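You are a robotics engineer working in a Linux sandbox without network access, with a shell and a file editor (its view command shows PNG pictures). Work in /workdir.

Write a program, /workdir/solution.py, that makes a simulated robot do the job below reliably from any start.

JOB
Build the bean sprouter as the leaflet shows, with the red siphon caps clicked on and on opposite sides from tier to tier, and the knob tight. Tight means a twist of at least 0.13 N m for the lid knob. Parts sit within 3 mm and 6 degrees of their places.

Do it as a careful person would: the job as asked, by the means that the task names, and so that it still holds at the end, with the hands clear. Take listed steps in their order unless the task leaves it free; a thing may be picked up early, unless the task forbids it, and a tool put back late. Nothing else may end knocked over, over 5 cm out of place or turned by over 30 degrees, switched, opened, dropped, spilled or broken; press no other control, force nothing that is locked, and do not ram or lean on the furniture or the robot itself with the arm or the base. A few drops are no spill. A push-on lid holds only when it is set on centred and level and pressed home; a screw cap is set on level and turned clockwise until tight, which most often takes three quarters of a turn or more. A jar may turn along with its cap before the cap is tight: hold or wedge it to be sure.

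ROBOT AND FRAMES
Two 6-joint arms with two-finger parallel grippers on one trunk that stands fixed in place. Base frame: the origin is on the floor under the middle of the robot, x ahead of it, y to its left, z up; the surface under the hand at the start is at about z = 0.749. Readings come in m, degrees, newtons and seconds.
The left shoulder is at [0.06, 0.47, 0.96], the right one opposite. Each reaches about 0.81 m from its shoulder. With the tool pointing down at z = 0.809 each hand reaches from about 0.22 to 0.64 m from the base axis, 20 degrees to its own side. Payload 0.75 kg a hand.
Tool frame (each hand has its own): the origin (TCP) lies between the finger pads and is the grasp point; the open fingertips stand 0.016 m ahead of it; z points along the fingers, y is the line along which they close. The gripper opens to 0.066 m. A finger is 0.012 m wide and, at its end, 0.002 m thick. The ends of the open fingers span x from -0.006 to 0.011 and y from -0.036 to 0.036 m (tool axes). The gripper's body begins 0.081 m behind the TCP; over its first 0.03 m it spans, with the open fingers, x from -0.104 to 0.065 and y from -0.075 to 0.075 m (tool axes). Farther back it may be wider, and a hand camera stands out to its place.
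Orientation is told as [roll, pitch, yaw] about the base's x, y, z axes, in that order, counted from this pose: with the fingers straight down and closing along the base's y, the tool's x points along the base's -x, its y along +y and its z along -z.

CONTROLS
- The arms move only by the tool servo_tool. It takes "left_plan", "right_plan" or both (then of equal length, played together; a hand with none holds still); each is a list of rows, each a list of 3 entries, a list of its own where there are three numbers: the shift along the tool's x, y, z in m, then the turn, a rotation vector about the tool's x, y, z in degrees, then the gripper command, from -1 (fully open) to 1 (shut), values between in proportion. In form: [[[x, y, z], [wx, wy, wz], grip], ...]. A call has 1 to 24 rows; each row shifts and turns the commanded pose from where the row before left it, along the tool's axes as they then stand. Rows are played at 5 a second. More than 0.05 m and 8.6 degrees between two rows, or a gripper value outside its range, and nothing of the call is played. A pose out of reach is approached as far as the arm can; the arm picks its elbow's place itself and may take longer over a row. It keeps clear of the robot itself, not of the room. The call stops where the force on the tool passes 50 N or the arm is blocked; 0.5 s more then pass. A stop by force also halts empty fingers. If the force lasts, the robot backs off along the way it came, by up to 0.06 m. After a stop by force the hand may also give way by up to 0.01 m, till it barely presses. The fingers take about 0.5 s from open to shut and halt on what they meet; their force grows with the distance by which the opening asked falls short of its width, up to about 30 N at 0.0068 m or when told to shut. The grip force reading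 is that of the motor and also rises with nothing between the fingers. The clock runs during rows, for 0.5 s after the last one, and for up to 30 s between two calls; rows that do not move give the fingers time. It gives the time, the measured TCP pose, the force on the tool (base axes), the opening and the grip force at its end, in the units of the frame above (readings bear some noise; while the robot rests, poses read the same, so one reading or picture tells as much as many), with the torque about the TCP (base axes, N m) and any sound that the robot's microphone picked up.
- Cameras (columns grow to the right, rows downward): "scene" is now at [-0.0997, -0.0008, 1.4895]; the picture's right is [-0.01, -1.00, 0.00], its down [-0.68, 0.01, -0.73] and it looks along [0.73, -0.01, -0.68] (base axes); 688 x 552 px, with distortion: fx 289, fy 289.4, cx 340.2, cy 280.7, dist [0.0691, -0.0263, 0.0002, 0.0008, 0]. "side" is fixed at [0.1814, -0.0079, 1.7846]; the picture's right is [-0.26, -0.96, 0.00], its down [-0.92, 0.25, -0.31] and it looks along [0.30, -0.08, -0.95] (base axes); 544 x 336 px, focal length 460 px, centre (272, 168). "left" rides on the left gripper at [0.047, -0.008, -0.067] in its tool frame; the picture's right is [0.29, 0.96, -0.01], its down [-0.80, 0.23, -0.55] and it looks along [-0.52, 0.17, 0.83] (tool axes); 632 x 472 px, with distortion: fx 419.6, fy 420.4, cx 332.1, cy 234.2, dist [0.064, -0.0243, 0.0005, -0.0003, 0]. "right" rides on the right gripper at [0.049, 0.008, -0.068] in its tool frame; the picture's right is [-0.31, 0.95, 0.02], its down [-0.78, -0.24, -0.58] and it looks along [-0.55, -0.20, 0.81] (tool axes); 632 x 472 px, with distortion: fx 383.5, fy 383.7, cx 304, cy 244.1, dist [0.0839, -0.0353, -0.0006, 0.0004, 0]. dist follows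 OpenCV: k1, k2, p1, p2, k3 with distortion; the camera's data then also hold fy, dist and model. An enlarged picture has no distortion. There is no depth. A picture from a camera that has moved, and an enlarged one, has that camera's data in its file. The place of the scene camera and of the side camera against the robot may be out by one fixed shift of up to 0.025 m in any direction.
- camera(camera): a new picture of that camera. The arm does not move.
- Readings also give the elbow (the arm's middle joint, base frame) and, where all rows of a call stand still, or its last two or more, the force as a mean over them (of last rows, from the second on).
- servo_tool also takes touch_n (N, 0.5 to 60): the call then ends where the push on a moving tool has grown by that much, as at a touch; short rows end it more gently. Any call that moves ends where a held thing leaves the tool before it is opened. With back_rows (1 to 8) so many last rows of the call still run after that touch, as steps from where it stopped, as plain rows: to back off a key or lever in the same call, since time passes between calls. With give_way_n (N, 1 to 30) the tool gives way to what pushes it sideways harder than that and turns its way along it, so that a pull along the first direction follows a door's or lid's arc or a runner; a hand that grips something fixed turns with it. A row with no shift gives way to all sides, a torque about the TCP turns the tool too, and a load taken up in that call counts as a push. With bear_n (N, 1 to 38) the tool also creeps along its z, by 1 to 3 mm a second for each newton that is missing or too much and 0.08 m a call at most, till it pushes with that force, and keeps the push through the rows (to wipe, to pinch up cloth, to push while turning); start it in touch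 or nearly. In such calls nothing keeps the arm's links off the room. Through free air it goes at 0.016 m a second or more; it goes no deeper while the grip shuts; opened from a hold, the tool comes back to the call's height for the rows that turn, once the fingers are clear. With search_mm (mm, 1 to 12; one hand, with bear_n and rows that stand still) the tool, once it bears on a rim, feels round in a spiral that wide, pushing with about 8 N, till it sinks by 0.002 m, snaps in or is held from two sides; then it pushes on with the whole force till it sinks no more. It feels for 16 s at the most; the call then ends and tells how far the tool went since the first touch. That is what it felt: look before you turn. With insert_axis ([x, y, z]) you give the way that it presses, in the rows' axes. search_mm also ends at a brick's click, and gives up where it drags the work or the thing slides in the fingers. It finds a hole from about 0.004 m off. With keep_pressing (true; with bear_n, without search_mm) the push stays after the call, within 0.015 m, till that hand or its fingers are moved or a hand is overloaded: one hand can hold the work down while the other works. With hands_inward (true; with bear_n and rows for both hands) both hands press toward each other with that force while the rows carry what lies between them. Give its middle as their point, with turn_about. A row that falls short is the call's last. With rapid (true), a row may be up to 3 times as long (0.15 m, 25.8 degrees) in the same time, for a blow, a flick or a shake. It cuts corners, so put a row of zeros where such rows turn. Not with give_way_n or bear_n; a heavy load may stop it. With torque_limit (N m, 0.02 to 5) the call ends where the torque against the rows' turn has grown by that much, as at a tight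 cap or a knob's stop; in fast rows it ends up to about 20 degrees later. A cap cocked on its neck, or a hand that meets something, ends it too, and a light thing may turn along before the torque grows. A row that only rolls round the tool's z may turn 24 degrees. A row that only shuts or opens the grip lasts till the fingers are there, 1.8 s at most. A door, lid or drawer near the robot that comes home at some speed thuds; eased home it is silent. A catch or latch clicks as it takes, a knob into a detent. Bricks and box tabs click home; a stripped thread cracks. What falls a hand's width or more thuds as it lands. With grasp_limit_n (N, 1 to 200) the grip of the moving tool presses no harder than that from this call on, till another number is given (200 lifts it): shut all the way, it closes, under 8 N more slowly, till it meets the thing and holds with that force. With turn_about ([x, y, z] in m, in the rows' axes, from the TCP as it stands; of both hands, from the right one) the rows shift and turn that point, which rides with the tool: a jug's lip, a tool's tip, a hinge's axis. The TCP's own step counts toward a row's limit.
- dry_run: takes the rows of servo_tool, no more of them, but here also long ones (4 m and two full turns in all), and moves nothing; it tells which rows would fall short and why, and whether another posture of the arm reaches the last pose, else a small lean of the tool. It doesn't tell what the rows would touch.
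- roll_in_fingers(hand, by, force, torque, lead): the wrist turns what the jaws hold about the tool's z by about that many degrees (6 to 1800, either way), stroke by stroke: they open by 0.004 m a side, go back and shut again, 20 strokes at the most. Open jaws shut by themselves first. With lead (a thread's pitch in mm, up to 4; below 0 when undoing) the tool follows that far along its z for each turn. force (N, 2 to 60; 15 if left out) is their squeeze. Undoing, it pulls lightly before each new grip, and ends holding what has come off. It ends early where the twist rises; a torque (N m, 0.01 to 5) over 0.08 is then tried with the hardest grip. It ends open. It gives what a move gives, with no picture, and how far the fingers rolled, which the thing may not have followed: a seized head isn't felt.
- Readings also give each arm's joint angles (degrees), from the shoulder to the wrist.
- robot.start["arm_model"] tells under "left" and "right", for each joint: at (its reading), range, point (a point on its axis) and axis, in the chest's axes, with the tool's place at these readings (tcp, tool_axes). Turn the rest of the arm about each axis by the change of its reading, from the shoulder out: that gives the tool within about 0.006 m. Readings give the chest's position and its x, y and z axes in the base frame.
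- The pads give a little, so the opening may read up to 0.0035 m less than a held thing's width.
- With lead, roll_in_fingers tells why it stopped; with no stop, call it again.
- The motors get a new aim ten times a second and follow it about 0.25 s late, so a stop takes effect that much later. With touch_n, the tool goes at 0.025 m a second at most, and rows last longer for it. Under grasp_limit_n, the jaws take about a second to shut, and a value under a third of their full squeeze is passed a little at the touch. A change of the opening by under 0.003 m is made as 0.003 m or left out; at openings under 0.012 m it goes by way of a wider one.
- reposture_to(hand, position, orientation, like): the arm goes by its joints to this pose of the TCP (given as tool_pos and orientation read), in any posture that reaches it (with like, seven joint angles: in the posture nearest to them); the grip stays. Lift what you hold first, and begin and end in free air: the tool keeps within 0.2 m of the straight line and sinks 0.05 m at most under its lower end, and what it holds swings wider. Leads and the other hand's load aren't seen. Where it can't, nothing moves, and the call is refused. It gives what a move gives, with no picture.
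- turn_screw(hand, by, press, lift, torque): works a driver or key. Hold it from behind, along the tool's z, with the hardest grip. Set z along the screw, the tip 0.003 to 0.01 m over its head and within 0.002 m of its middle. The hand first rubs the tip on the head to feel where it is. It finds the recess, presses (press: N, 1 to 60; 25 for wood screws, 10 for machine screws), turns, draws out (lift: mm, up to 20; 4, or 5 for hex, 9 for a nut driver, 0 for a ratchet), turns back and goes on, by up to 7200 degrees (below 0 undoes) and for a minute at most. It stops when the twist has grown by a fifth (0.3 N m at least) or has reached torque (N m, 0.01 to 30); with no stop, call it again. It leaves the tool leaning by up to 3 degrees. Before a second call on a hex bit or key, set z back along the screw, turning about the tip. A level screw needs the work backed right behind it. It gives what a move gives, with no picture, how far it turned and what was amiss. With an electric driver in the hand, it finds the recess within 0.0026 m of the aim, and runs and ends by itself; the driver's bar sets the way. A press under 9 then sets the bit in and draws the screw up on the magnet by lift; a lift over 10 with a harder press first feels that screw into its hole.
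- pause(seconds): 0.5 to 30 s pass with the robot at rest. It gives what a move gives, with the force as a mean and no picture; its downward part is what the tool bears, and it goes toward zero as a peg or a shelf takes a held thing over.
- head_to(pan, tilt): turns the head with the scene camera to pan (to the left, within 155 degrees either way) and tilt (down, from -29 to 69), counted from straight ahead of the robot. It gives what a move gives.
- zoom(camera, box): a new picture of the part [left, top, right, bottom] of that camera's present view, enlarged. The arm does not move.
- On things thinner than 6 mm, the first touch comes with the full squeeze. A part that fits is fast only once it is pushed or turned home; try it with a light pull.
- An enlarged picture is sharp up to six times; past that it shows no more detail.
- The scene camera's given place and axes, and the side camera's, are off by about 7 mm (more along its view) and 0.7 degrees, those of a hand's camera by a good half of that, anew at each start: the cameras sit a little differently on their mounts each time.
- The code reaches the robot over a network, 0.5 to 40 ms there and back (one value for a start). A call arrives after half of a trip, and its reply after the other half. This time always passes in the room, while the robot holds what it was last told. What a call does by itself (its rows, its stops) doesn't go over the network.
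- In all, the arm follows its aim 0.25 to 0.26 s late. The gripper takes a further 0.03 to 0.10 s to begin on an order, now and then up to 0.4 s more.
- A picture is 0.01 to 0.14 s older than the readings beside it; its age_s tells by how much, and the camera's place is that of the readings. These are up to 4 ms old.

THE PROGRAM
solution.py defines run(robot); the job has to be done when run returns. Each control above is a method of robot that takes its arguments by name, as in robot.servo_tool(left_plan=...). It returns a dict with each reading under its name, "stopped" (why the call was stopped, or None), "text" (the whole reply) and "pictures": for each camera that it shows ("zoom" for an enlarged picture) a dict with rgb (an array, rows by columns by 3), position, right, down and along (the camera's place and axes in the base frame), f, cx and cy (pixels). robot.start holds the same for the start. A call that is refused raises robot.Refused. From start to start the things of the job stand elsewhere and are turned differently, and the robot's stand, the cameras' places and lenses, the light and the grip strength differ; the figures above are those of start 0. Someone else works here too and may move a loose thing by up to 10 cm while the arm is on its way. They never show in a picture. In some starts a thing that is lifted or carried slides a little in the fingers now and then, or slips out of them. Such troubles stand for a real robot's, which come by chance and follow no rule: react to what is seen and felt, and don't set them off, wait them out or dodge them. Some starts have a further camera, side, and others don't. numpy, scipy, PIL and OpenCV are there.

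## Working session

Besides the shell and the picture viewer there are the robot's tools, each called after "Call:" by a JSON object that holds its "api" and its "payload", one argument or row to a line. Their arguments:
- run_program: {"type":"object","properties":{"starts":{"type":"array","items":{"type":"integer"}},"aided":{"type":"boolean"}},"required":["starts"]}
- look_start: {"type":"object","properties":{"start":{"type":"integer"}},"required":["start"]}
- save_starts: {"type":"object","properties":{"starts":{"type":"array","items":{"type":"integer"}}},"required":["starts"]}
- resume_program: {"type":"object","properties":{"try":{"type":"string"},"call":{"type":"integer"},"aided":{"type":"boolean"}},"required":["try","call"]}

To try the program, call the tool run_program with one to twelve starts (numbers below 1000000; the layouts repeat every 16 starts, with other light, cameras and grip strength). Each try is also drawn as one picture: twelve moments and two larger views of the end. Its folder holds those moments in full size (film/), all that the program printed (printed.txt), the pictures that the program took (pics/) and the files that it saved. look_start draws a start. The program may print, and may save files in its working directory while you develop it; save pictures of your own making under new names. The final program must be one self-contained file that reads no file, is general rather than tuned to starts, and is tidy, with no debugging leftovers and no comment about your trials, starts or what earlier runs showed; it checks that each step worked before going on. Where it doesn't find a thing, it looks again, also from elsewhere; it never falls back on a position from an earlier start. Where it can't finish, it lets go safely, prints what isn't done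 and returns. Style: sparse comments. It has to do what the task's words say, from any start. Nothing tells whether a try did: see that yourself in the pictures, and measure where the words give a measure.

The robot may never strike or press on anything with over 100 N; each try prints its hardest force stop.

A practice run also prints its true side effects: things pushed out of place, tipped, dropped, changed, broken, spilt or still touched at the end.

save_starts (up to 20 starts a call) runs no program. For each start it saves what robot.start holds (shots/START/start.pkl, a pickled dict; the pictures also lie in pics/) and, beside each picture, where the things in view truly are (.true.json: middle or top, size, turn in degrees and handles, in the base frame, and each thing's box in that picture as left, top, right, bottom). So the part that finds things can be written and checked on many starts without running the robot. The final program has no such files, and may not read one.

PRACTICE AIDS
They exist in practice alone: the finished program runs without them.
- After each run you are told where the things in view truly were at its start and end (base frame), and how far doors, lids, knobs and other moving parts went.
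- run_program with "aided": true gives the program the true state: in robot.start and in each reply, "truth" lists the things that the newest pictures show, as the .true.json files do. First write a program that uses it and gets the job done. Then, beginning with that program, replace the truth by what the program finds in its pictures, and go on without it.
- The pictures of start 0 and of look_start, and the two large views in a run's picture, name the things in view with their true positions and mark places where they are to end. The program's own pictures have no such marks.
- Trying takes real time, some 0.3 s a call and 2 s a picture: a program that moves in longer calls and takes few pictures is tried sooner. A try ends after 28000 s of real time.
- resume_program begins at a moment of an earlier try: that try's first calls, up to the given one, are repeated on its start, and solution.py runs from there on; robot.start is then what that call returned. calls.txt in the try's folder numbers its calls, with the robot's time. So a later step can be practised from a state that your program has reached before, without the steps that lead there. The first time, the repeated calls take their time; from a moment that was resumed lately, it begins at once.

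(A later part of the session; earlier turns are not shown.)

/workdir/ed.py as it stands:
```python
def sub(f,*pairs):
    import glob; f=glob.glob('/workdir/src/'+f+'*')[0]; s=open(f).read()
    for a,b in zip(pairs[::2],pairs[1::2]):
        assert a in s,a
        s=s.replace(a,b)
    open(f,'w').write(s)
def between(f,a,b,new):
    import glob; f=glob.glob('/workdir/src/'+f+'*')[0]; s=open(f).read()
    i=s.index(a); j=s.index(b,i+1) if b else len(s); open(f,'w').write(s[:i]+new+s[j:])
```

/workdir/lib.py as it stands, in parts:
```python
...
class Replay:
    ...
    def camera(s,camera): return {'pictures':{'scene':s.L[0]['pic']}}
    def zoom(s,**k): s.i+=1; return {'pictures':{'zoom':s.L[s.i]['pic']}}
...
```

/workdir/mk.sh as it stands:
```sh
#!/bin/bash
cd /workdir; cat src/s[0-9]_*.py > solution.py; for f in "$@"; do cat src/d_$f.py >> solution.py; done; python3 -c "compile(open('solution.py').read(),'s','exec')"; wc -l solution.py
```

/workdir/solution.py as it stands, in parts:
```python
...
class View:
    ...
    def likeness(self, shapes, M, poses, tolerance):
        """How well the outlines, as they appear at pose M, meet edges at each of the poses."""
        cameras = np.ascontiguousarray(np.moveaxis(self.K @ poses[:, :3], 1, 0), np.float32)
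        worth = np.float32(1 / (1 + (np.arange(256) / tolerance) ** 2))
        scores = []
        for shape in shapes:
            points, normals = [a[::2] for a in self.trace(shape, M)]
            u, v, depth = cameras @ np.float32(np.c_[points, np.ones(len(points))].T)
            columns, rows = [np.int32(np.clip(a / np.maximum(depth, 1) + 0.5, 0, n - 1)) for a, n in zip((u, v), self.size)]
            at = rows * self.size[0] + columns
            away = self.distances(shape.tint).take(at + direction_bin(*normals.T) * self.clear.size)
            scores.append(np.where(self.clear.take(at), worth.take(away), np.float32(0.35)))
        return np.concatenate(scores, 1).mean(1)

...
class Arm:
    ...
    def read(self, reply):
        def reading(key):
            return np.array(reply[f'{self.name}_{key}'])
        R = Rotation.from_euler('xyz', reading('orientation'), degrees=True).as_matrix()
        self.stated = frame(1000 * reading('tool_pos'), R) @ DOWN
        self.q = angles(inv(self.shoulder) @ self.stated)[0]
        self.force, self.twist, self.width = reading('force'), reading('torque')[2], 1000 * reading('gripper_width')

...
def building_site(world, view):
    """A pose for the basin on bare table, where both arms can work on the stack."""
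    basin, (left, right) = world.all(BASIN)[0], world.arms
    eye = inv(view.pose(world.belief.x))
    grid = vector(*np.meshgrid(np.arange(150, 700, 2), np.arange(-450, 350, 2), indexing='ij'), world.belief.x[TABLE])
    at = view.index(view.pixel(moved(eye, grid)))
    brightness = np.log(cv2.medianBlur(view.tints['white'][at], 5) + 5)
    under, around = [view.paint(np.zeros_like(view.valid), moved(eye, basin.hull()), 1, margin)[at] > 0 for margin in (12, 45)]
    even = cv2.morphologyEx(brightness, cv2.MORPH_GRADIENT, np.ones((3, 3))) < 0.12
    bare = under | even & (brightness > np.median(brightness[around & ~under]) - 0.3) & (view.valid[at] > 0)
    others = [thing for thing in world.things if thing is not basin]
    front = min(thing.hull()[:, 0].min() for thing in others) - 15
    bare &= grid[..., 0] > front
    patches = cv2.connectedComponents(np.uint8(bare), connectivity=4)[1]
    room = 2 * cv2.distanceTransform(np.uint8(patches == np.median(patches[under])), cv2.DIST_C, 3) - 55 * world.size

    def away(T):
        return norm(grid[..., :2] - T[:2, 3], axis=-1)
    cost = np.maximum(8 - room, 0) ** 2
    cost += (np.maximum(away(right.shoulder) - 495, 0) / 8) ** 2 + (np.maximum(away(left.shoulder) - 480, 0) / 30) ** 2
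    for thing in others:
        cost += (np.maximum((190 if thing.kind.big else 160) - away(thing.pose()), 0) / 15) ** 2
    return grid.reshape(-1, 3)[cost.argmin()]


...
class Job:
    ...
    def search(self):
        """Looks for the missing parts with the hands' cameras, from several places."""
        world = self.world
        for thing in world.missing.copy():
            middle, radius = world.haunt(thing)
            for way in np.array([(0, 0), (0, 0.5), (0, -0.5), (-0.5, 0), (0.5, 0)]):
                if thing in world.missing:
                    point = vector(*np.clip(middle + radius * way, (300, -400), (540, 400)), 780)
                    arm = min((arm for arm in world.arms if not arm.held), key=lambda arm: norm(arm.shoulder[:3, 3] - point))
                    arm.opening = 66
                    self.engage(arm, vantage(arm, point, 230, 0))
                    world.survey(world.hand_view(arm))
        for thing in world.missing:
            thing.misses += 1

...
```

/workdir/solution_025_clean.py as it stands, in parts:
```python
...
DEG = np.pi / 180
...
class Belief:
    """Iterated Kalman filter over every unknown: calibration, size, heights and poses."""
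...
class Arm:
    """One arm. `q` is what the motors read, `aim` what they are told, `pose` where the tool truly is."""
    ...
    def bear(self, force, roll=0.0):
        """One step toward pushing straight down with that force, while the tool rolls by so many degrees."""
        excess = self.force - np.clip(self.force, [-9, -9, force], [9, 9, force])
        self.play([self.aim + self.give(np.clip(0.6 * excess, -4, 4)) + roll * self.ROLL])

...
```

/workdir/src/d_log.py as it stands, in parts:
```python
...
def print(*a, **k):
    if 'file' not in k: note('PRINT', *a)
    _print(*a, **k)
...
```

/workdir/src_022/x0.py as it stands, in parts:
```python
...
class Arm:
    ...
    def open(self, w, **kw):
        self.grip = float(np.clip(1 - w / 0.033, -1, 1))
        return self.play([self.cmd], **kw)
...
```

View /workdir/pics/m.png

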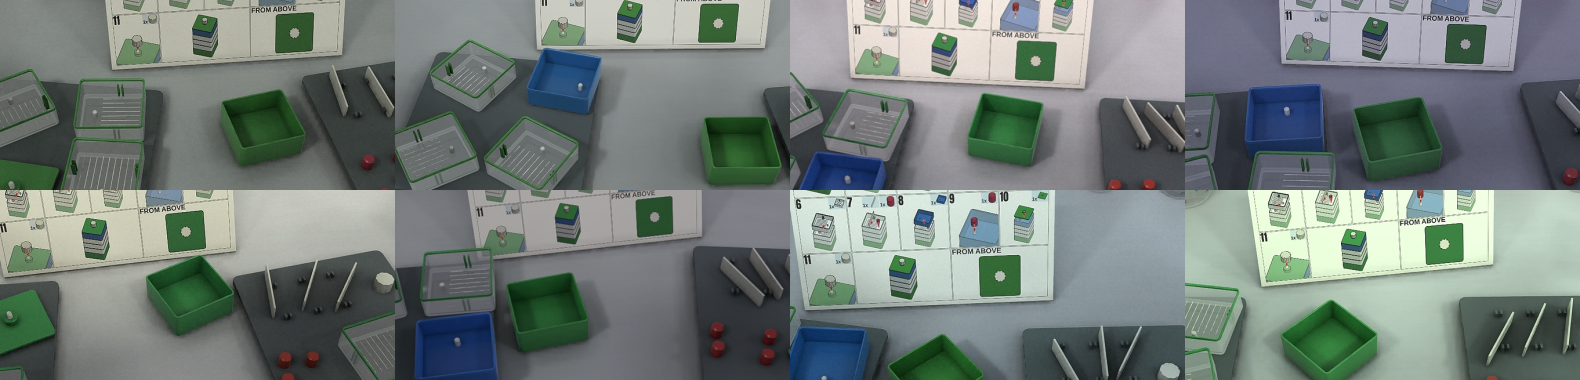

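View /workdir/start0/pics/000_scene.png

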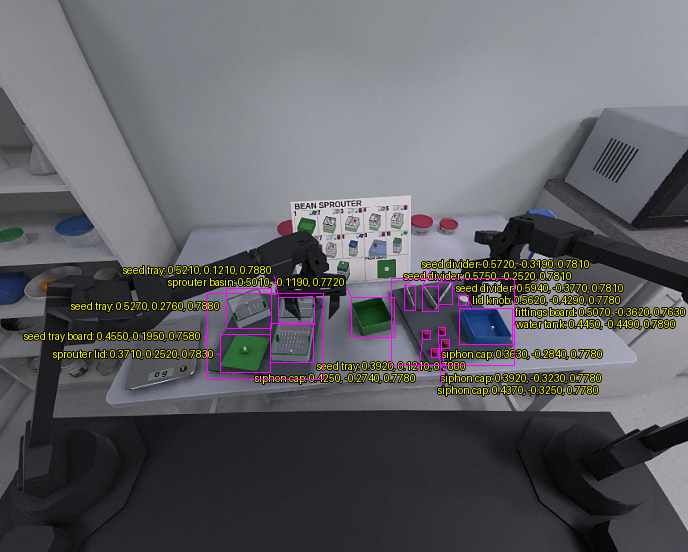

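```bash
cd /workdir && cat > unused.py <<'EOF'
import ast,re,collections
src=open('solution.py').read(); t=ast.parse(src)
loads=collections.Counter([n.id for n in ast.walk(t) if isinstance(n,ast.Name) and isinstance(n.ctx,ast.Load)]+[n.attr for n in ast.walk(t) if isinstance(n,ast.Attribute) and isinstance(n.ctx,ast.Load)])
for n in ast.walk(t):
    name=n.name if isinstance(n,(ast.FunctionDef,ast.ClassDef)) else (n.asname or n.name) if isinstance(n,ast.alias) else n.id if isinstance(n,ast.Name) and isinstance(n.ctx,ast.Store) else n.attr if isinstance(n,ast.Attribute) and isinstance(n.ctx,ast.Store) else None
    if name and not loads[name] and name not in('_','__init__','run'): print('unused',name,n.lineno)
for f in ast.walk(t):
    if isinstance(f,ast.FunctionDef):
        L={n.id for n in ast.walk(f) if isinstance(n,ast.Name) and isinstance(n.ctx,ast.Load)}
        for a in [a.arg for a in f.args.args]+[n.id for n in ast.walk(f) if isinstance(n,ast.Name) and isinstance(n.ctx,ast.Store)]:
            if a not in L and a!='_': print('unused local',f.name,a)
for i,l in enumerate(src.split('\n'),1):
    if len(l)>122: print(i,len(l),l.strip()[:70])
EOF
python3 unused.py
```

```text
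unused local trace self
unused local in_view self
unused local spout_votes self
unused local stand self
unused local looks_right self
267 124 columns, rows = [np.int32(np.clip(a / np.maximum(depth, 1) + 0.5, 0, n
981 127 under, around = [view.paint(np.zeros_like(view.valid), moved(eye, basi
1068 125 arm = min((arm for arm in world.arms if not arm.held), key=lambda arm:
```

```bash
cd /workdir && python3 - <<'EOF'
exec(open('ed.py').read())
sub('s2', "0, n - 1)) for a, n in zip((u, v), self.size)]", "0, n - 1))\n                             for a, n in zip((u, v), self.size)]")
sub('s6', "1, margin)[at] > 0 for margin in (12, 45)]", "1, margin)[at] > 0\n                     for margin in (12, 45)]")
sub('s7', "                    arm = min((arm for arm in world.arms if not arm.held), key=lambda arm: norm(arm.shoulder[:3, 3] - point))\n",
 "                    arm = min((arm for arm in world.arms if not arm.held),\n                              key=lambda arm: norm(arm.shoulder[:3, 3] - point))\n")
EOF
./mk.sh; python3 unused.py | grep -v self; rm -rf src_027; cp -r src src_027; cp solution.py solution_027_clean.py
```

```text
1381 solution.py
```

Call:
{"api": "run_program", "payload": {
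  "starts": [76,77,78,79,80,81,82,83,84,85,86,87]
}}

```text
start 76: the program ran to its end; ended at 737 s after 726 calls; force stops 0; side effects: none; picture: runs/027_start76/film.png
truly, at the start (base frame, m): sprouter basin middle [0.434, 0.033, 0.773], turned 30.0 degrees; seed tray middle [0.316, -0.364, 0.791], turned -82.0 degrees; seed divider middle [0.437, -0.237, 0.783], turned -58.0 degrees; seed tray middle [0.386, 0.322, 0.793], turned -171.0 degrees; seed divider middle [0.429, -0.288, 0.783], turned 123.0 degrees; seed tray middle [0.54, 0.355, 0.793], turned 81.0 degrees; seed divider middle [0.432, -0.349, 0.783], turned 90.0 degrees; water tank middle [0.53, 0.204, 0.793], turned -72.0 degrees; sprouter lid middle [0.401, 0.192, 0.788], turned 102.0 degrees; siphon cap middle [0.237, -0.228, 0.78], turned -32.0 degrees; siphon cap middle [0.258, -0.267, 0.78], turned 123.0 degrees; siphon cap middle [0.31, -0.229, 0.78], turned 138.0 degrees; siphon cap middle [0.356, -0.255, 0.78], turned -36.0 degrees; lid knob middle [0.433, -0.404, 0.78], turned -10.0 degrees; fittings board middle [0.378, -0.317, 0.764], turned -85.0 degrees; seed tray board middle [0.465, 0.269, 0.761], turned -87.0 degrees
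truly, at the end (base frame, m): sprouter basin middle [0.295, -0.036, 0.773], turned -2.0 degrees; seed tray middle [0.295, -0.037, 0.848], turned -92.0 degrees; seed divider middle [0.295, -0.025, 0.848], turned -92.0 degrees; seed tray middle [0.295, -0.037, 0.812], turned 88.0 degrees; seed divider middle [0.294, -0.05, 0.883], turned 88.0 degrees; seed tray middle [0.295, -0.038, 0.883], turned 88.0 degrees; seed divider middle [0.295, -0.048, 0.812], turned 88.0 degrees; water tank middle [0.295, -0.038, 0.919], turned -93.0 degrees; sprouter lid middle [0.295, -0.039, 0.949], turned 87.0 degrees; siphon cap middle [0.296, -0.01, 0.881], turned -32.0 degrees; siphon cap middle [0.294, -0.065, 0.845], turned 132.0 degrees; siphon cap middle [0.293, -0.066, 0.916], turned 164.0 degrees; siphon cap middle [0.296, -0.009, 0.809], turned -2.0 degrees; lid knob middle [0.295, -0.039, 0.964], turned 141.0 degrees; kitchen scale tare button middle [0.402, 0.589, 0.769], slid to -0.0 (shut 0.0, open 0.002); porridge oats box middle [0.535, -0.647, 0.866], turned -57.0 degrees
truly, parts that move: kitchen scale tare button slides from 0 (shut) to 2 (open) mm: -0 at the start, -0 to -0 on the way, -0 at the end
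The sprouter is built.

start 77: the program ran to its end; ended at 763 s after 735 calls; force stops 0; side effects: none; picture: runs/027_start77/film.png
truly, at the start (base frame, m): sprouter basin middle [0.43, -0.012, 0.777], turned 89.0 degrees; seed tray middle [0.478, 0.388, 0.794], turned -15.0 degrees; seed divider middle [0.451, -0.216, 0.786], turned 155.0 degrees; seed tray middle [0.307, 0.383, 0.794], turned 167.0 degrees; seed divider middle [0.48, -0.286, 0.786], turned 106.0 degrees; seed tray middle [0.468, 0.251, 0.794], turned 89.0 degrees; seed divider middle [0.475, -0.343, 0.786], turned -106.0 degrees; water tank middle [0.354, -0.392, 0.794], turned 89.0 degrees; sprouter lid middle [0.335, 0.241, 0.789], turned 17.0 degrees; siphon cap middle [0.295, -0.209, 0.784], turned -142.0 degrees; siphon cap middle [0.327, -0.266, 0.784], turned 137.0 degrees; siphon cap middle [0.348, -0.234, 0.784], turned 24.0 degrees; siphon cap middle [0.354, -0.28, 0.784], turned 101.0 degrees; lid knob middle [0.47, -0.388, 0.784], turned -112.0 degrees; fittings board middle [0.412, -0.31, 0.768], turned -81.0 degrees; seed tray board middle [0.406, 0.31, 0.764], turned -90.0 degrees
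truly, at the end (base frame, m): sprouter basin middle [0.289, -0.025, 0.777], turned 88.0 degrees; seed tray middle [0.289, -0.026, 0.849], turned -93.0 degrees; seed divider middle [0.289, -0.015, 0.849], turned -93.0 degrees; seed tray middle [0.289, -0.026, 0.814], turned 88.0 degrees; seed divider middle [0.288, -0.038, 0.883], turned 87.0 degrees; seed tray middle [0.289, -0.027, 0.883], turned 87.0 degrees; seed divider middle [0.288, -0.037, 0.814], turned -92.0 degrees; water tank middle [0.289, -0.027, 0.918], turned -93.0 degrees; sprouter lid middle [0.289, -0.027, 0.947], turned -4.0 degrees; siphon cap middle [0.29, 0.001, 0.811], turned -126.0 degrees; siphon cap middle [0.287, -0.054, 0.915], turned 153.0 degrees; siphon cap middle [0.287, -0.053, 0.846], turned 47.0 degrees; siphon cap middle [0.29, 0.0, 0.88], turned -169.0 degrees; lid knob middle [0.289, -0.027, 0.961], turned 79.0 degrees; kitchen scale tare button middle [0.278, 0.593, 0.773], slid to -0.0 (shut 0.0, open 0.002); kitchen scale middle [0.361, 0.652, 0.763], turned -87.0 degrees
truly, parts that move: kitchen scale tare button slides from 0 (shut) to 2 (open) mm: -0 at the start, -0 to -0 on the way, -0 at the end
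The sprouter is built.

start 78: the program ran to its end; ended at 865 s after 841 calls; force stops 0; side effects: none; picture: runs/027_start78/film.png
truly, at the start (base frame, m): sprouter basin middle [0.547, -0.011, 0.772], turned 46.0 degrees; seed tray middle [0.414, -0.349, 0.789], turned -116.0 degrees; seed divider middle [0.551, -0.214, 0.782], turned -101.0 degrees; seed tray middle [0.384, 0.343, 0.792], turned -146.0 degrees; seed divider middle [0.569, -0.283, 0.782], turned 88.0 degrees; seed tray middle [0.394, 0.18, 0.792], turned 7.0 degrees; seed divider middle [0.588, -0.32, 0.782], turned 73.0 degrees; water tank middle [0.548, 0.192, 0.792], turned -118.0 degrees; sprouter lid middle [0.535, 0.329, 0.787], turned -7.0 degrees; siphon cap middle [0.408, -0.202, 0.779], turned -47.0 degrees; siphon cap middle [0.39, -0.233, 0.779], turned -17.0 degrees; siphon cap middle [0.442, -0.218, 0.779], turned 146.0 degrees; siphon cap middle [0.448, -0.247, 0.779], turned -66.0 degrees; lid knob middle [0.554, -0.411, 0.779], turned -145.0 degrees; fittings board middle [0.497, -0.308, 0.764], turned -92.0 degrees; seed tray board middle [0.465, 0.268, 0.76], turned -89.0 degrees
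truly, at the end (base frame, m): sprouter basin middle [0.365, -0.059, 0.772], turned -1.0 degrees; seed tray middle [0.365, -0.06, 0.844], turned -93.0 degrees; seed divider middle [0.365, -0.071, 0.81], turned -92.0 degrees; seed tray middle [0.365, -0.06, 0.81], turned 88.0 degrees; seed divider middle [0.365, -0.048, 0.844], turned 87.0 degrees; seed tray middle [0.365, -0.06, 0.879], turned 87.0 degrees; seed divider middle [0.364, -0.071, 0.879], turned 87.0 degrees; water tank middle [0.365, -0.06, 0.913], turned -94.0 degrees; sprouter lid middle [0.365, -0.06, 0.943], turned -95.0 degrees; siphon cap middle [0.366, -0.033, 0.807], turned 0.0 degrees; siphon cap middle [0.363, -0.087, 0.911], turned 164.0 degrees; siphon cap middle [0.364, -0.087, 0.841], turned -49.0 degrees; lid knob middle [0.365, -0.06, 0.957], turned 40.0 degrees; kitchen scale tare button middle [0.363, 0.53, 0.768], slid to -0.0 (shut 0.0, open 0.002); kitchen scale middle [0.445, 0.59, 0.758], turned -86.0 degrees; fittings board middle [0.497, -0.308, 0.764], turned -92.0 degrees
truly, parts that move: kitchen scale tare button slides from 0 (shut) to 2 (open) mm: -0 at the start, -0 to -0 on the way, -0 at the end
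The sprouter is built.

start 79: the program ran to its end; ended at 766 s after 728 calls; force stops 0; side effects: none; picture: runs/027_start79/film.png
truly, at the start (base frame, m): sprouter basin middle [0.454, -0.054, 0.777], turned 9.0 degrees; seed tray middle [0.385, 0.127, 0.796], turned 90.0 degrees; seed divider middle [0.503, -0.175, 0.786], turned 64.0 degrees; seed tray middle [0.356, 0.273, 0.796], turned -163.0 degrees; seed divider middle [0.524, -0.224, 0.786], turned 97.0 degrees; seed tray middle [0.502, 0.293, 0.796], turned 160.0 degrees; seed divider middle [0.53, -0.272, 0.786], turned 83.0 degrees; water tank middle [0.516, 0.149, 0.796], turned -156.0 degrees; sprouter lid middle [0.383, -0.322, 0.788], turned 177.0 degrees; siphon cap middle [0.356, -0.163, 0.783], turned 156.0 degrees; siphon cap middle [0.357, -0.232, 0.783], turned 128.0 degrees; siphon cap middle [0.403, -0.142, 0.783], turned -70.0 degrees; siphon cap middle [0.413, -0.201, 0.783], turned 159.0 degrees; lid knob middle [0.498, -0.342, 0.783], turned -89.0 degrees; fittings board middle [0.458, -0.259, 0.768], turned -83.0 degrees; seed tray board middle [0.44, 0.218, 0.765], turned -79.0 degrees
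truly, at the end (base frame, m): sprouter basin middle [0.338, -0.041, 0.777], turned -8.0 degrees; seed tray middle [0.336, -0.041, 0.88], turned -99.0 degrees; seed divider middle [0.338, -0.03, 0.813], turned 82.0 degrees; seed tray middle [0.337, -0.041, 0.813], turned -98.0 degrees; seed divider middle [0.335, -0.052, 0.847], turned 81.0 degrees; seed tray middle [0.337, -0.041, 0.847], turned 81.0 degrees; seed divider middle [0.338, -0.03, 0.88], turned 81.0 degrees; water tank middle [0.336, -0.042, 0.914], turned 80.0 degrees; sprouter lid middle [0.336, -0.042, 0.942], turned 170.0 degrees; siphon cap middle [0.332, -0.067, 0.877], turned 147.0 degrees; siphon cap middle [0.333, -0.067, 0.81], turned 136.0 degrees; siphon cap middle [0.341, -0.016, 0.911], turned -135.0 degrees; siphon cap middle [0.341, -0.015, 0.844], turned 168.0 degrees; lid knob middle [0.336, -0.042, 0.956], turned 173.0 degrees; kitchen scale tare button middle [0.348, 0.591, 0.773], slid to -0.0 (shut 0.0, open 0.002); kitchen scale middle [0.432, 0.648, 0.763], turned -89.0 degrees
truly, parts that move: kitchen scale tare button slides from 0 (shut) to 2 (open) mm: -0 at the start, -0 to -0 on the way, -0 at the end
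The sprouter is built.

start 80: the program ran to its end; ended at 803 s after 754 calls; force stops 0; side effects: none; picture: runs/027_start80/film.png
truly, at the start (base frame, m): sprouter basin middle [0.501, -0.119, 0.772], turned 106.0 degrees; seed tray middle [0.527, 0.276, 0.788], turned 31.0 degrees; seed divider middle [0.575, -0.252, 0.781], turned 95.0 degrees; seed tray middle [0.521, 0.121, 0.788], turned 91.0 degrees; seed divider middle [0.572, -0.319, 0.781], turned 103.0 degrees; seed tray middle [0.392, 0.121, 0.788], turned 176.0 degrees; seed divider middle [0.594, -0.378, 0.781], turned -128.0 degrees; water tank middle [0.444, -0.449, 0.789], turned -90.0 degrees; sprouter lid middle [0.371, 0.252, 0.783], turned -100.0 degrees; siphon cap middle [0.363, -0.284, 0.778], turned 17.0 degrees; siphon cap middle [0.392, -0.323, 0.778], turned -41.0 degrees; siphon cap middle [0.425, -0.274, 0.778], turned -115.0 degrees; siphon cap middle [0.437, -0.326, 0.778], turned 171.0 degrees; lid knob middle [0.562, -0.429, 0.778], turned 116.0 degrees; seed tray board middle [0.455, 0.195, 0.758], turned -96.0 degrees; fittings board middle [0.507, -0.362, 0.763], turned -77.0 degrees
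truly, at the end (base frame, m): sprouter basin middle [0.358, -0.061, 0.772], turned 89.0 degrees; seed tray middle [0.358, -0.062, 0.844], turned -92.0 degrees; seed divider middle [0.357, -0.074, 0.878], turned 88.0 degrees; seed tray middle [0.358, -0.062, 0.809], turned 88.0 degrees; seed divider middle [0.358, -0.05, 0.844], turned 88.0 degrees; seed tray middle [0.358, -0.063, 0.878], turned 88.0 degrees; seed divider middle [0.358, -0.073, 0.809], turned -92.0 degrees; water tank middle [0.357, -0.063, 0.913], turned -93.0 degrees; sprouter lid middle [0.357, -0.063, 0.942], turned -93.0 degrees; siphon cap middle [0.359, -0.036, 0.876], turned 47.0 degrees; siphon cap middle [0.357, -0.089, 0.841], turned -20.0 degrees; siphon cap middle [0.356, -0.09, 0.91], turned -96.0 degrees; siphon cap middle [0.359, -0.035, 0.806], turned -162.0 degrees; lid knob middle [0.357, -0.063, 0.956], turned 95.0 degrees; kitchen scale tare button middle [0.327, 0.412, 0.768], slid to -0.0 (shut 0.0, open 0.002); kitchen scale middle [0.396, 0.487, 0.758], turned -75.0 degrees
truly, parts that move: kitchen scale tare button slides from 0 (shut) to 2 (open) mm: -0 at the start, -0 to -0 on the way, -0 at the end
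Setback: the seed tray is not where it was
The sprouter is built.

start 81: the program ran to its end; ended at 794 s after 776 calls; force stops 0; side effects: none; picture: runs/027_start81/film.png
truly, at the start (base frame, m): sprouter basin middle [0.448, -0.24, 0.77], turned 1.0 degrees; seed tray middle [0.418, 0.076, 0.789], turned -33.0 degrees; seed divider middle [0.512, -0.352, 0.779], turned -94.0 degrees; seed tray middle [0.43, 0.224, 0.789], turned -61.0 degrees; seed divider middle [0.527, -0.397, 0.779], turned 76.0 degrees; seed tray middle [0.596, 0.183, 0.789], turned -34.0 degrees; seed divider middle [0.509, -0.449, 0.779], turned 77.0 degrees; water tank middle [0.583, 0.03, 0.789], turned -104.0 degrees; sprouter lid middle [0.418, -0.5, 0.782], turned 159.0 degrees; siphon cap middle [0.324, -0.363, 0.777], turned -21.0 degrees; siphon cap middle [0.363, -0.391, 0.777], turned 33.0 degrees; siphon cap middle [0.387, -0.356, 0.777], turned 151.0 degrees; siphon cap middle [0.411, -0.393, 0.777], turned -73.0 degrees; lid knob middle [0.496, -0.532, 0.777], turned -26.0 degrees; fittings board middle [0.458, -0.45, 0.762], turned -84.0 degrees; seed tray board middle [0.511, 0.134, 0.759], turned -98.0 degrees
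truly, at the end (base frame, m): sprouter basin middle [0.364, -0.079, 0.77], turned -1.0 degrees; seed tray middle [0.364, -0.079, 0.807], turned 88.0 degrees; seed divider middle [0.364, -0.068, 0.84], turned -93.0 degrees; seed tray middle [0.364, -0.079, 0.874], turned 86.0 degrees; seed divider middle [0.363, -0.09, 0.807], turned 88.0 degrees; seed tray middle [0.364, -0.079, 0.84], turned -93.0 degrees; seed divider middle [0.364, -0.09, 0.874], turned 86.0 degrees; water tank middle [0.364, -0.079, 0.907], turned -95.0 degrees; sprouter lid middle [0.364, -0.079, 0.936], turned 175.0 degrees; siphon cap middle [0.362, -0.105, 0.837], turned 11.0 degrees; siphon cap middle [0.365, -0.053, 0.804], turned 74.0 degrees; siphon cap middle [0.361, -0.105, 0.904], turned -165.0 degrees; siphon cap middle [0.365, -0.053, 0.871], turned -22.0 degrees; lid knob middle [0.364, -0.079, 0.949], turned -70.0 degrees; kitchen scale tare button middle [0.437, 0.459, 0.767], slid to -0.0 (shut 0.0, open 0.002); fittings board middle [0.458, -0.45, 0.762], turned -84.0 degrees
truly, parts that move: kitchen scale tare button slides from 0 (shut) to 2 (open) mm: -0 at the start, -0 to -0 on the way, -0 at the end
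The sprouter is built.

start 82: the program ran to its end; ended at 760 s after 739 calls; force stops 0; side effects: none; picture: runs/027_start82/film.png
truly, at the start (base frame, m): sprouter basin middle [0.426, -0.062, 0.765], turned 164.0 degrees; seed tray middle [0.333, 0.175, 0.783], turned 70.0 degrees; seed divider middle [0.475, -0.224, 0.775], turned 86.0 degrees; seed tray middle [0.477, 0.322, 0.783], turned 158.0 degrees; seed divider middle [0.447, -0.279, 0.775], turned -52.0 degrees; seed tray middle [0.325, 0.323, 0.783], turned 98.0 degrees; seed divider middle [0.456, -0.353, 0.775], turned 89.0 degrees; water tank middle [0.485, 0.185, 0.783], turned -18.0 degrees; sprouter lid middle [0.326, -0.364, 0.778], turned 75.0 degrees; siphon cap middle [0.302, -0.17, 0.772], turned -86.0 degrees; siphon cap middle [0.288, -0.255, 0.772], turned -53.0 degrees; siphon cap middle [0.352, -0.178, 0.772], turned 95.0 degrees; siphon cap middle [0.37, -0.222, 0.772], turned -52.0 degrees; lid knob middle [0.46, -0.402, 0.772], turned 78.0 degrees; fittings board middle [0.395, -0.3, 0.756], turned -94.0 degrees; seed tray board middle [0.409, 0.248, 0.751], turned -97.0 degrees
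truly, at the end (base frame, m): sprouter basin middle [0.31, -0.034, 0.765], turned 176.0 degrees; seed tray middle [0.309, -0.035, 0.877], turned 85.0 degrees; seed divider middle [0.31, -0.047, 0.805], turned 86.0 degrees; seed tray middle [0.31, -0.035, 0.805], turned 86.0 degrees; seed divider middle [0.308, -0.047, 0.877], turned -95.0 degrees; seed tray middle [0.309, -0.035, 0.841], turned -94.0 degrees; seed divider middle [0.31, -0.023, 0.841], turned 85.0 degrees; water tank middle [0.309, -0.036, 0.914], turned -95.0 degrees; sprouter lid middle [0.308, -0.036, 0.944], turned 84.0 degrees; siphon cap middle [0.306, -0.064, 0.911], turned -85.0 degrees; siphon cap middle [0.311, -0.007, 0.874], turned -32.0 degrees; siphon cap middle [0.312, -0.007, 0.802], turned 106.0 degrees; siphon cap middle [0.307, -0.063, 0.838], turned -43.0 degrees; lid knob middle [0.308, -0.036, 0.959], turned 125.0 degrees; kitchen scale tare button middle [0.332, 0.543, 0.76], slid to -0.0 (shut 0.0, open 0.002); kitchen scale middle [0.42, 0.594, 0.75], turned -92.0 degrees
truly, parts that move: kitchen scale tare button slides from 0 (shut) to 2 (open) mm: -0 at the start, -0 to -0 on the way, -0 at the end
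The sprouter is built.

start 83: the program ran to its end; ended at 751 s after 712 calls; force stops 0; side effects: none; picture: runs/027_start83/film.png
truly, at the start (base frame, m): sprouter basin middle [0.507, -0.047, 0.764], turned -14.0 degrees; seed tray middle [0.531, 0.324, 0.782], turned 38.0 degrees; seed divider middle [0.514, -0.258, 0.773], turned 103.0 degrees; seed tray middle [0.377, 0.33, 0.782], turned 169.0 degrees; seed divider middle [0.503, -0.302, 0.773], turned 116.0 degrees; seed tray middle [0.499, 0.175, 0.782], turned 76.0 degrees; seed divider middle [0.493, -0.335, 0.773], turned 99.0 degrees; water tank middle [0.369, 0.197, 0.782], turned -9.0 degrees; sprouter lid middle [0.328, -0.394, 0.775], turned -86.0 degrees; siphon cap middle [0.346, -0.21, 0.77], turned -83.0 degrees; siphon cap middle [0.311, -0.289, 0.77], turned 73.0 degrees; siphon cap middle [0.384, -0.205, 0.77], turned -58.0 degrees; siphon cap middle [0.385, -0.256, 0.77], turned -119.0 degrees; lid knob middle [0.475, -0.433, 0.77], turned -171.0 degrees; fittings board middle [0.425, -0.331, 0.755], turned -95.0 degrees; seed tray board middle [0.447, 0.265, 0.751], turned -98.0 degrees
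truly, at the end (base frame, m): sprouter basin middle [0.321, -0.037, 0.764], turned -4.0 degrees; seed tray middle [0.32, -0.038, 0.835], turned -94.0 degrees; seed divider middle [0.32, -0.048, 0.801], turned 86.0 degrees; seed tray middle [0.32, -0.038, 0.87], turned 85.0 degrees; seed divider middle [0.321, -0.026, 0.835], turned 86.0 degrees; seed tray middle [0.321, -0.037, 0.801], turned 86.0 degrees; seed divider middle [0.32, -0.049, 0.87], turned 85.0 degrees; water tank middle [0.32, -0.038, 0.904], turned -95.0 degrees; sprouter lid middle [0.32, -0.038, 0.933], turned -6.0 degrees; siphon cap middle [0.317, -0.065, 0.901], turned -57.0 degrees; siphon cap middle [0.318, -0.064, 0.832], turned 98.0 degrees; siphon cap middle [0.322, -0.011, 0.867], turned -32.0 degrees; siphon cap middle [0.323, -0.011, 0.798], turned -92.0 degrees; lid knob middle [0.32, -0.038, 0.947], turned 62.0 degrees; kitchen scale tare button middle [0.37, 0.549, 0.76], slid to -0.0 (shut 0.0, open 0.002); kitchen scale middle [0.458, 0.601, 0.75], turned -92.0 degrees
truly, parts that move: kitchen scale tare button slides from 0 (shut) to 2 (open) mm: -0 at the start, -0 to -0 on the way, -0 at the end
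The sprouter is built.

start 84: the program ran to its end; ended at 806 s after 776 calls; force stops 0; side effects: none; picture: runs/027_start84/film.png
truly, at the start (base frame, m): sprouter basin middle [0.505, -0.048, 0.774], turned -168.0 degrees; seed tray middle [0.39, 0.106, 0.791], turned 87.0 degrees; seed divider middle [0.531, -0.341, 0.784], turned -67.0 degrees; seed tray middle [0.374, 0.268, 0.791], turned 18.0 degrees; seed divider middle [0.555, -0.391, 0.784], turned -48.0 degrees; seed tray middle [0.513, 0.293, 0.791], turned -87.0 degrees; seed divider middle [0.548, -0.457, 0.784], turned 95.0 degrees; water tank middle [0.529, 0.125, 0.791], turned 3.0 degrees; sprouter lid middle [0.413, -0.494, 0.787], turned 134.0 degrees; siphon cap middle [0.36, -0.342, 0.781], turned -126.0 degrees; siphon cap middle [0.336, -0.367, 0.781], turned -38.0 degrees; siphon cap middle [0.419, -0.304, 0.781], turned 131.0 degrees; siphon cap middle [0.418, -0.353, 0.781], turned -59.0 degrees; lid knob middle [0.521, -0.526, 0.781], turned 77.0 degrees; seed tray board middle [0.459, 0.201, 0.759], turned -84.0 degrees; fittings board middle [0.478, -0.427, 0.764], turned -86.0 degrees
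truly, at the end (base frame, m): sprouter basin middle [0.354, -0.071, 0.774], turned -97.0 degrees; seed tray middle [0.353, -0.073, 0.891], turned 83.0 degrees; seed divider middle [0.353, -0.084, 0.815], turned -97.0 degrees; seed tray middle [0.354, -0.072, 0.815], turned 83.0 degrees; seed divider middle [0.351, -0.085, 0.891], turned -98.0 degrees; seed tray middle [0.354, -0.072, 0.853], turned -97.0 degrees; seed divider middle [0.355, -0.06, 0.853], turned 83.0 degrees; water tank middle [0.353, -0.073, 0.929], turned -98.0 degrees; sprouter lid middle [0.353, -0.073, 0.961], turned 172.0 degrees; siphon cap middle [0.357, -0.043, 0.888], turned -117.0 degrees; siphon cap middle [0.349, -0.103, 0.926], turned -29.0 degrees; siphon cap middle [0.358, -0.042, 0.812], turned 155.0 degrees; siphon cap middle [0.35, -0.102, 0.85], turned -30.0 degrees; lid knob middle [0.353, -0.073, 0.977], turned -76.0 degrees; kitchen scale tare button middle [0.369, 0.493, 0.767], slid to -0.0 (shut 0.0, open 0.002); kitchen scale middle [0.455, 0.549, 0.757], turned -89.0 degrees
truly, parts that move: kitchen scale tare button slides from 0 (shut) to 2 (open) mm: -0 at the start, -0 to -0 on the way, -0 at the end
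Setback: the siphon cap is not where it was
The sprouter is built.

start 85: the program ran to its end; ended at 844 s after 780 calls; force stops 0; side effects: none; picture: runs/027_start85/film.png
truly, at the start (base frame, m): sprouter basin middle [0.523, -0.116, 0.772], turned 44.0 degrees; seed tray middle [0.363, 0.111, 0.789], turned 105.0 degrees; seed divider middle [0.573, -0.301, 0.782], turned 99.0 degrees; seed tray middle [0.344, 0.245, 0.789], turned -160.0 degrees; seed divider middle [0.579, -0.338, 0.782], turned 109.0 degrees; seed tray middle [0.515, 0.132, 0.789], turned 3.0 degrees; seed divider middle [0.578, -0.407, 0.782], turned -115.0 degrees; water tank middle [0.494, 0.289, 0.789], turned -160.0 degrees; sprouter lid middle [0.419, -0.428, 0.785], turned 70.0 degrees; siphon cap middle [0.367, -0.262, 0.779], turned -34.0 degrees; siphon cap middle [0.362, -0.315, 0.779], turned 10.0 degrees; siphon cap middle [0.424, -0.277, 0.779], turned -91.0 degrees; siphon cap middle [0.43, -0.333, 0.779], turned -1.0 degrees; lid knob middle [0.566, -0.446, 0.779], turned 84.0 degrees; fittings board middle [0.493, -0.377, 0.762], turned -85.0 degrees; seed tray board middle [0.427, 0.197, 0.757], turned -84.0 degrees
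truly, at the end (base frame, m): sprouter basin middle [0.346, -0.068, 0.772], turned 81.0 degrees; seed tray middle [0.345, -0.069, 0.89], turned -101.0 degrees; seed divider middle [0.349, -0.056, 0.813], turned 80.0 degrees; seed tray middle [0.345, -0.069, 0.851], turned 80.0 degrees; seed divider middle [0.348, -0.056, 0.89], turned 79.0 degrees; seed tray middle [0.346, -0.068, 0.813], turned -100.0 degrees; seed divider middle [0.343, -0.081, 0.851], turned -100.0 degrees; water tank middle [0.345, -0.069, 0.928], turned 78.0 degrees; sprouter lid middle [0.345, -0.069, 0.96], turned 77.0 degrees; siphon cap middle [0.341, -0.098, 0.81], turned -30.0 degrees; siphon cap middle [0.351, -0.039, 0.848], turned 32.0 degrees; siphon cap middle [0.34, -0.098, 0.886], turned -85.0 degrees; siphon cap middle [0.352, -0.04, 0.925], turned 29.0 degrees; lid knob middle [0.345, -0.069, 0.976], turned 11.0 degrees; kitchen scale tare button middle [0.318, 0.494, 0.765], slid to -0.0 (shut 0.0, open 0.002); kitchen scale middle [0.398, 0.558, 0.755], turned -84.0 degrees
truly, parts that move: kitchen scale tare button slides from 0 (shut) to 2 (open) mm: -0 at the start, -0 to -0 on the way, -0 at the end
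The sprouter is built.

start 86: the program ran to its end; ended at 812 s after 779 calls; force stops 0; side effects: none; picture: runs/027_start86/film.png
truly, at the start (base frame, m): sprouter basin middle [0.547, 0.002, 0.779], turned 120.0 degrees; seed tray middle [0.309, 0.288, 0.796], turned 8.0 degrees; seed divider middle [0.546, -0.132, 0.789], turned -88.0 degrees; seed tray middle [0.303, 0.422, 0.796], turned -86.0 degrees; seed divider middle [0.559, -0.2, 0.789], turned -109.0 degrees; seed tray middle [0.408, -0.298, 0.797], turned -159.0 degrees; seed divider middle [0.554, -0.259, 0.789], turned -116.0 degrees; water tank middle [0.474, 0.45, 0.796], turned -90.0 degrees; sprouter lid middle [0.484, 0.286, 0.79], turned 28.0 degrees; siphon cap middle [0.364, -0.142, 0.786], turned -44.0 degrees; siphon cap middle [0.343, -0.2, 0.786], turned -141.0 degrees; siphon cap middle [0.403, -0.143, 0.786], turned 12.0 degrees; siphon cap middle [0.404, -0.184, 0.786], turned 83.0 degrees; lid knob middle [0.568, -0.326, 0.786], turned 157.0 degrees; fittings board middle [0.478, -0.245, 0.77], turned -76.0 degrees; seed tray board middle [0.408, 0.357, 0.765], turned -85.0 degrees
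truly, at the end (base frame, m): sprouter basin middle [0.334, -0.026, 0.779], turned 90.0 degrees; seed tray middle [0.333, -0.027, 0.89], turned 89.0 degrees; seed divider middle [0.332, -0.039, 0.89], turned -91.0 degrees; seed tray middle [0.333, -0.027, 0.854], turned -91.0 degrees; seed divider middle [0.334, -0.014, 0.854], turned -91.0 degrees; seed tray middle [0.334, -0.027, 0.818], turned 90.0 degrees; seed divider middle [0.334, -0.038, 0.818], turned -90.0 degrees; water tank middle [0.333, -0.026, 0.926], turned -91.0 degrees; sprouter lid middle [0.333, -0.027, 0.956], turned -1.0 degrees; siphon cap middle [0.332, -0.054, 0.923], turned 165.0 degrees; siphon cap middle [0.333, -0.055, 0.851], turned -131.0 degrees; siphon cap middle [0.333, 0.001, 0.887], turned 38.0 degrees; siphon cap middle [0.334, 0.001, 0.815], turned 103.0 degrees; lid knob middle [0.333, -0.027, 0.971], turned -79.0 degrees; kitchen scale tare button middle [0.298, 0.613, 0.774], slid to -0.0 (shut 0.0, open 0.002); kitchen scale middle [0.377, 0.677, 0.764], turned -84.0 degrees
truly, parts that move: kitchen scale tare button slides from 0 (shut) to 2 (open) mm: -0 at the start, -0 to -0 on the way, -0 at the end
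The sprouter is built.

start 87: the program ran to its end; ended at 858 s after 835 calls; force stops 0; side effects: none; picture: runs/027_start87/film.png
truly, at the start (base frame, m): sprouter basin middle [0.483, -0.13, 0.764], turned -23.0 degrees; seed tray middle [0.555, 0.225, 0.781], turned 27.0 degrees; seed divider middle [0.505, -0.275, 0.773], turned -56.0 degrees; seed tray middle [0.391, 0.1, 0.781], turned 73.0 degrees; seed divider middle [0.494, -0.326, 0.773], turned 89.0 degrees; seed tray middle [0.517, 0.047, 0.781], turned 68.0 degrees; seed divider middle [0.493, -0.376, 0.773], turned 110.0 degrees; water tank middle [0.39, 0.243, 0.781], turned -90.0 degrees; sprouter lid middle [0.343, -0.402, 0.776], turned 164.0 degrees; siphon cap middle [0.3, -0.258, 0.771], turned 46.0 degrees; siphon cap middle [0.299, -0.301, 0.771], turned 135.0 degrees; siphon cap middle [0.36, -0.266, 0.771], turned 85.0 degrees; siphon cap middle [0.375, -0.322, 0.771], turned -137.0 degrees; lid knob middle [0.497, -0.415, 0.771], turned -139.0 degrees; seed tray board middle [0.471, 0.151, 0.751], turned -95.0 degrees; fittings board middle [0.423, -0.351, 0.755], turned -91.0 degrees
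truly, at the end (base frame, m): sprouter basin middle [0.332, -0.069, 0.764], turned -11.0 degrees; seed tray middle [0.332, -0.069, 0.835], turned -102.0 degrees; seed divider middle [0.329, -0.079, 0.869], turned -103.0 degrees; seed tray middle [0.331, -0.069, 0.869], turned 77.0 degrees; seed divider middle [0.33, -0.08, 0.801], turned 79.0 degrees; seed tray middle [0.332, -0.069, 0.801], turned 78.0 degrees; seed divider middle [0.334, -0.057, 0.835], turned 78.0 degrees; water tank middle [0.331, -0.069, 0.903], turned -104.0 degrees; sprouter lid middle [0.331, -0.069, 0.932], turned 165.0 degrees; siphon cap middle [0.325, -0.094, 0.9], turned 31.0 degrees; siphon cap middle [0.337, -0.043, 0.798], turned 152.0 degrees; siphon cap middle [0.326, -0.095, 0.832], turned 95.0 degrees; siphon cap middle [0.338, -0.043, 0.866], turned -119.0 degrees; lid knob middle [0.331, -0.069, 0.946], turned 59.0 degrees; kitchen scale tare button middle [0.403, 0.511, 0.76], slid to -0.0 (shut 0.0, open 0.002); fittings board middle [0.423, -0.352, 0.755], turned -91.0 degrees
truly, parts that move: kitchen scale tare button slides from 0 (shut) to 2 (open) mm: -0 at the start, -0 to -0 on the way, -0 at the end
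The sprouter is built.
```

```bash
cd /workdir; python3 - <<'EOF'
import cv2, numpy as np, glob
fs=sorted(glob.glob('runs/027_start78/pics/*zoom.png'))[3:]
print(len(fs))
ims=[]
for f in fs[20:32]:
    im=cv2.imread(f); h,w=im.shape[:2]; im=cv2.resize(im[:, (w-h)//2:(w+h)//2],(260,260),interpolation=cv2.INTER_AREA); cv2.putText(im,f.split('/')[-1][:3],(3,14),0,.5,(0,255,255)); ims.append(im)
cv2.imwrite('pics/m.png',np.uint8((np.vstack([np.hstack(ims[k:k+6]) for k in (0,6)])/255)**.8*255))
EOF
```

```text
39
```

View /workdir/pics/m.png

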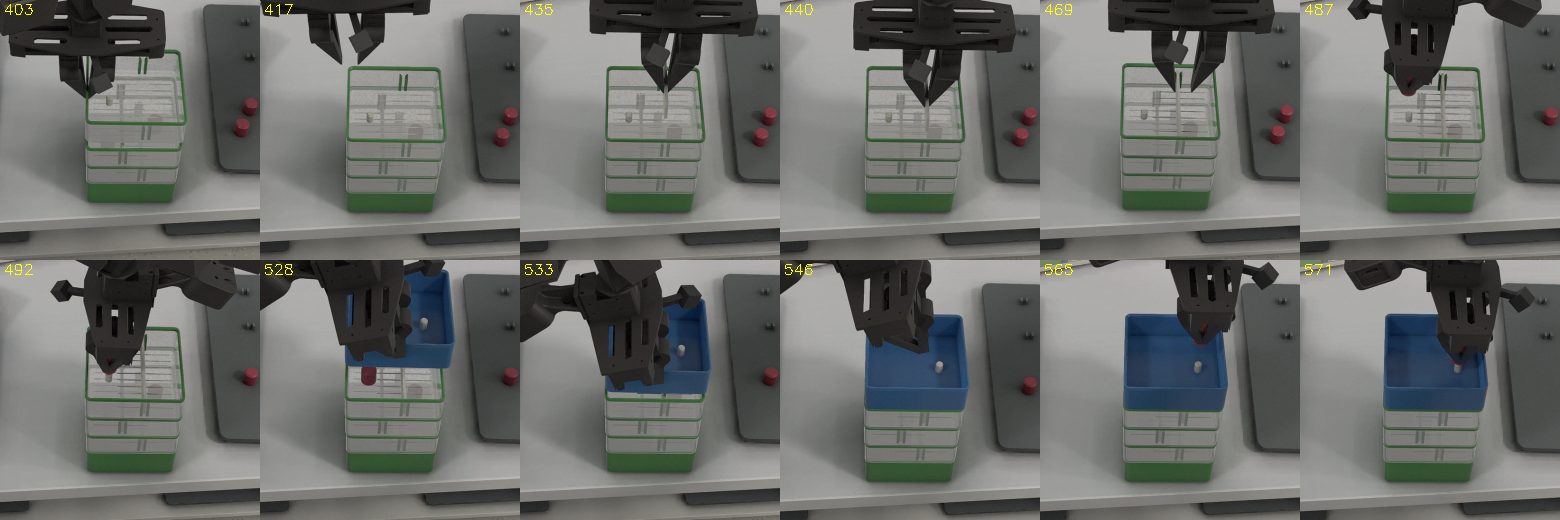

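```bash
cd /workdir && tail -7 runs/027_start87/calls.txt; cat > src/d_knob.py <<'EOF'


def run(robot):
    robot.start['pictures'] = robot.camera(camera='right')['pictures']
    arm = Arm(robot, Belief(), 'right'); arm.opening = 0
    def show(tag):
        t = {t['name']: t for t in robot.camera(camera='scene')['truth'] + robot.camera(camera='right')['truth']}
        k, l, b = t.get('lid knob'), t.get('sprouter lid'), t.get('sprouter basin')
        print(tag, f'width {arm.width:.1f} Fz {arm.force[2]:.0f} twist {arm.twist:.2f} roll {arm.q[5] / DEG:.1f} knob-lid', k['yaw'] - l['yaw'], 'dz', round(1000 * (k['centre'][2] - l['centre'][2]), 2), 'basin', b and b['yaw'])
    show('start')
    for _ in range(5): arm.bear(16)
    show('pressed')
    for _ in range(14):
        arm.bear(16, 0.35); show('cw')
        if arm.twist > 0.22: break
    for _ in range(16):
        arm.bear(16, -0.9); show('ccw')
EOF
./mk.sh knob
```

```text
829 848.7 s servo_tool
830 849.5 s servo_tool
831 850.2 s servo_tool
832 851.0 s servo_tool
833 852.2 s servo_tool
834 853.1 s servo_tool
835 857.6 s servo_tool
1398 solution.py
```

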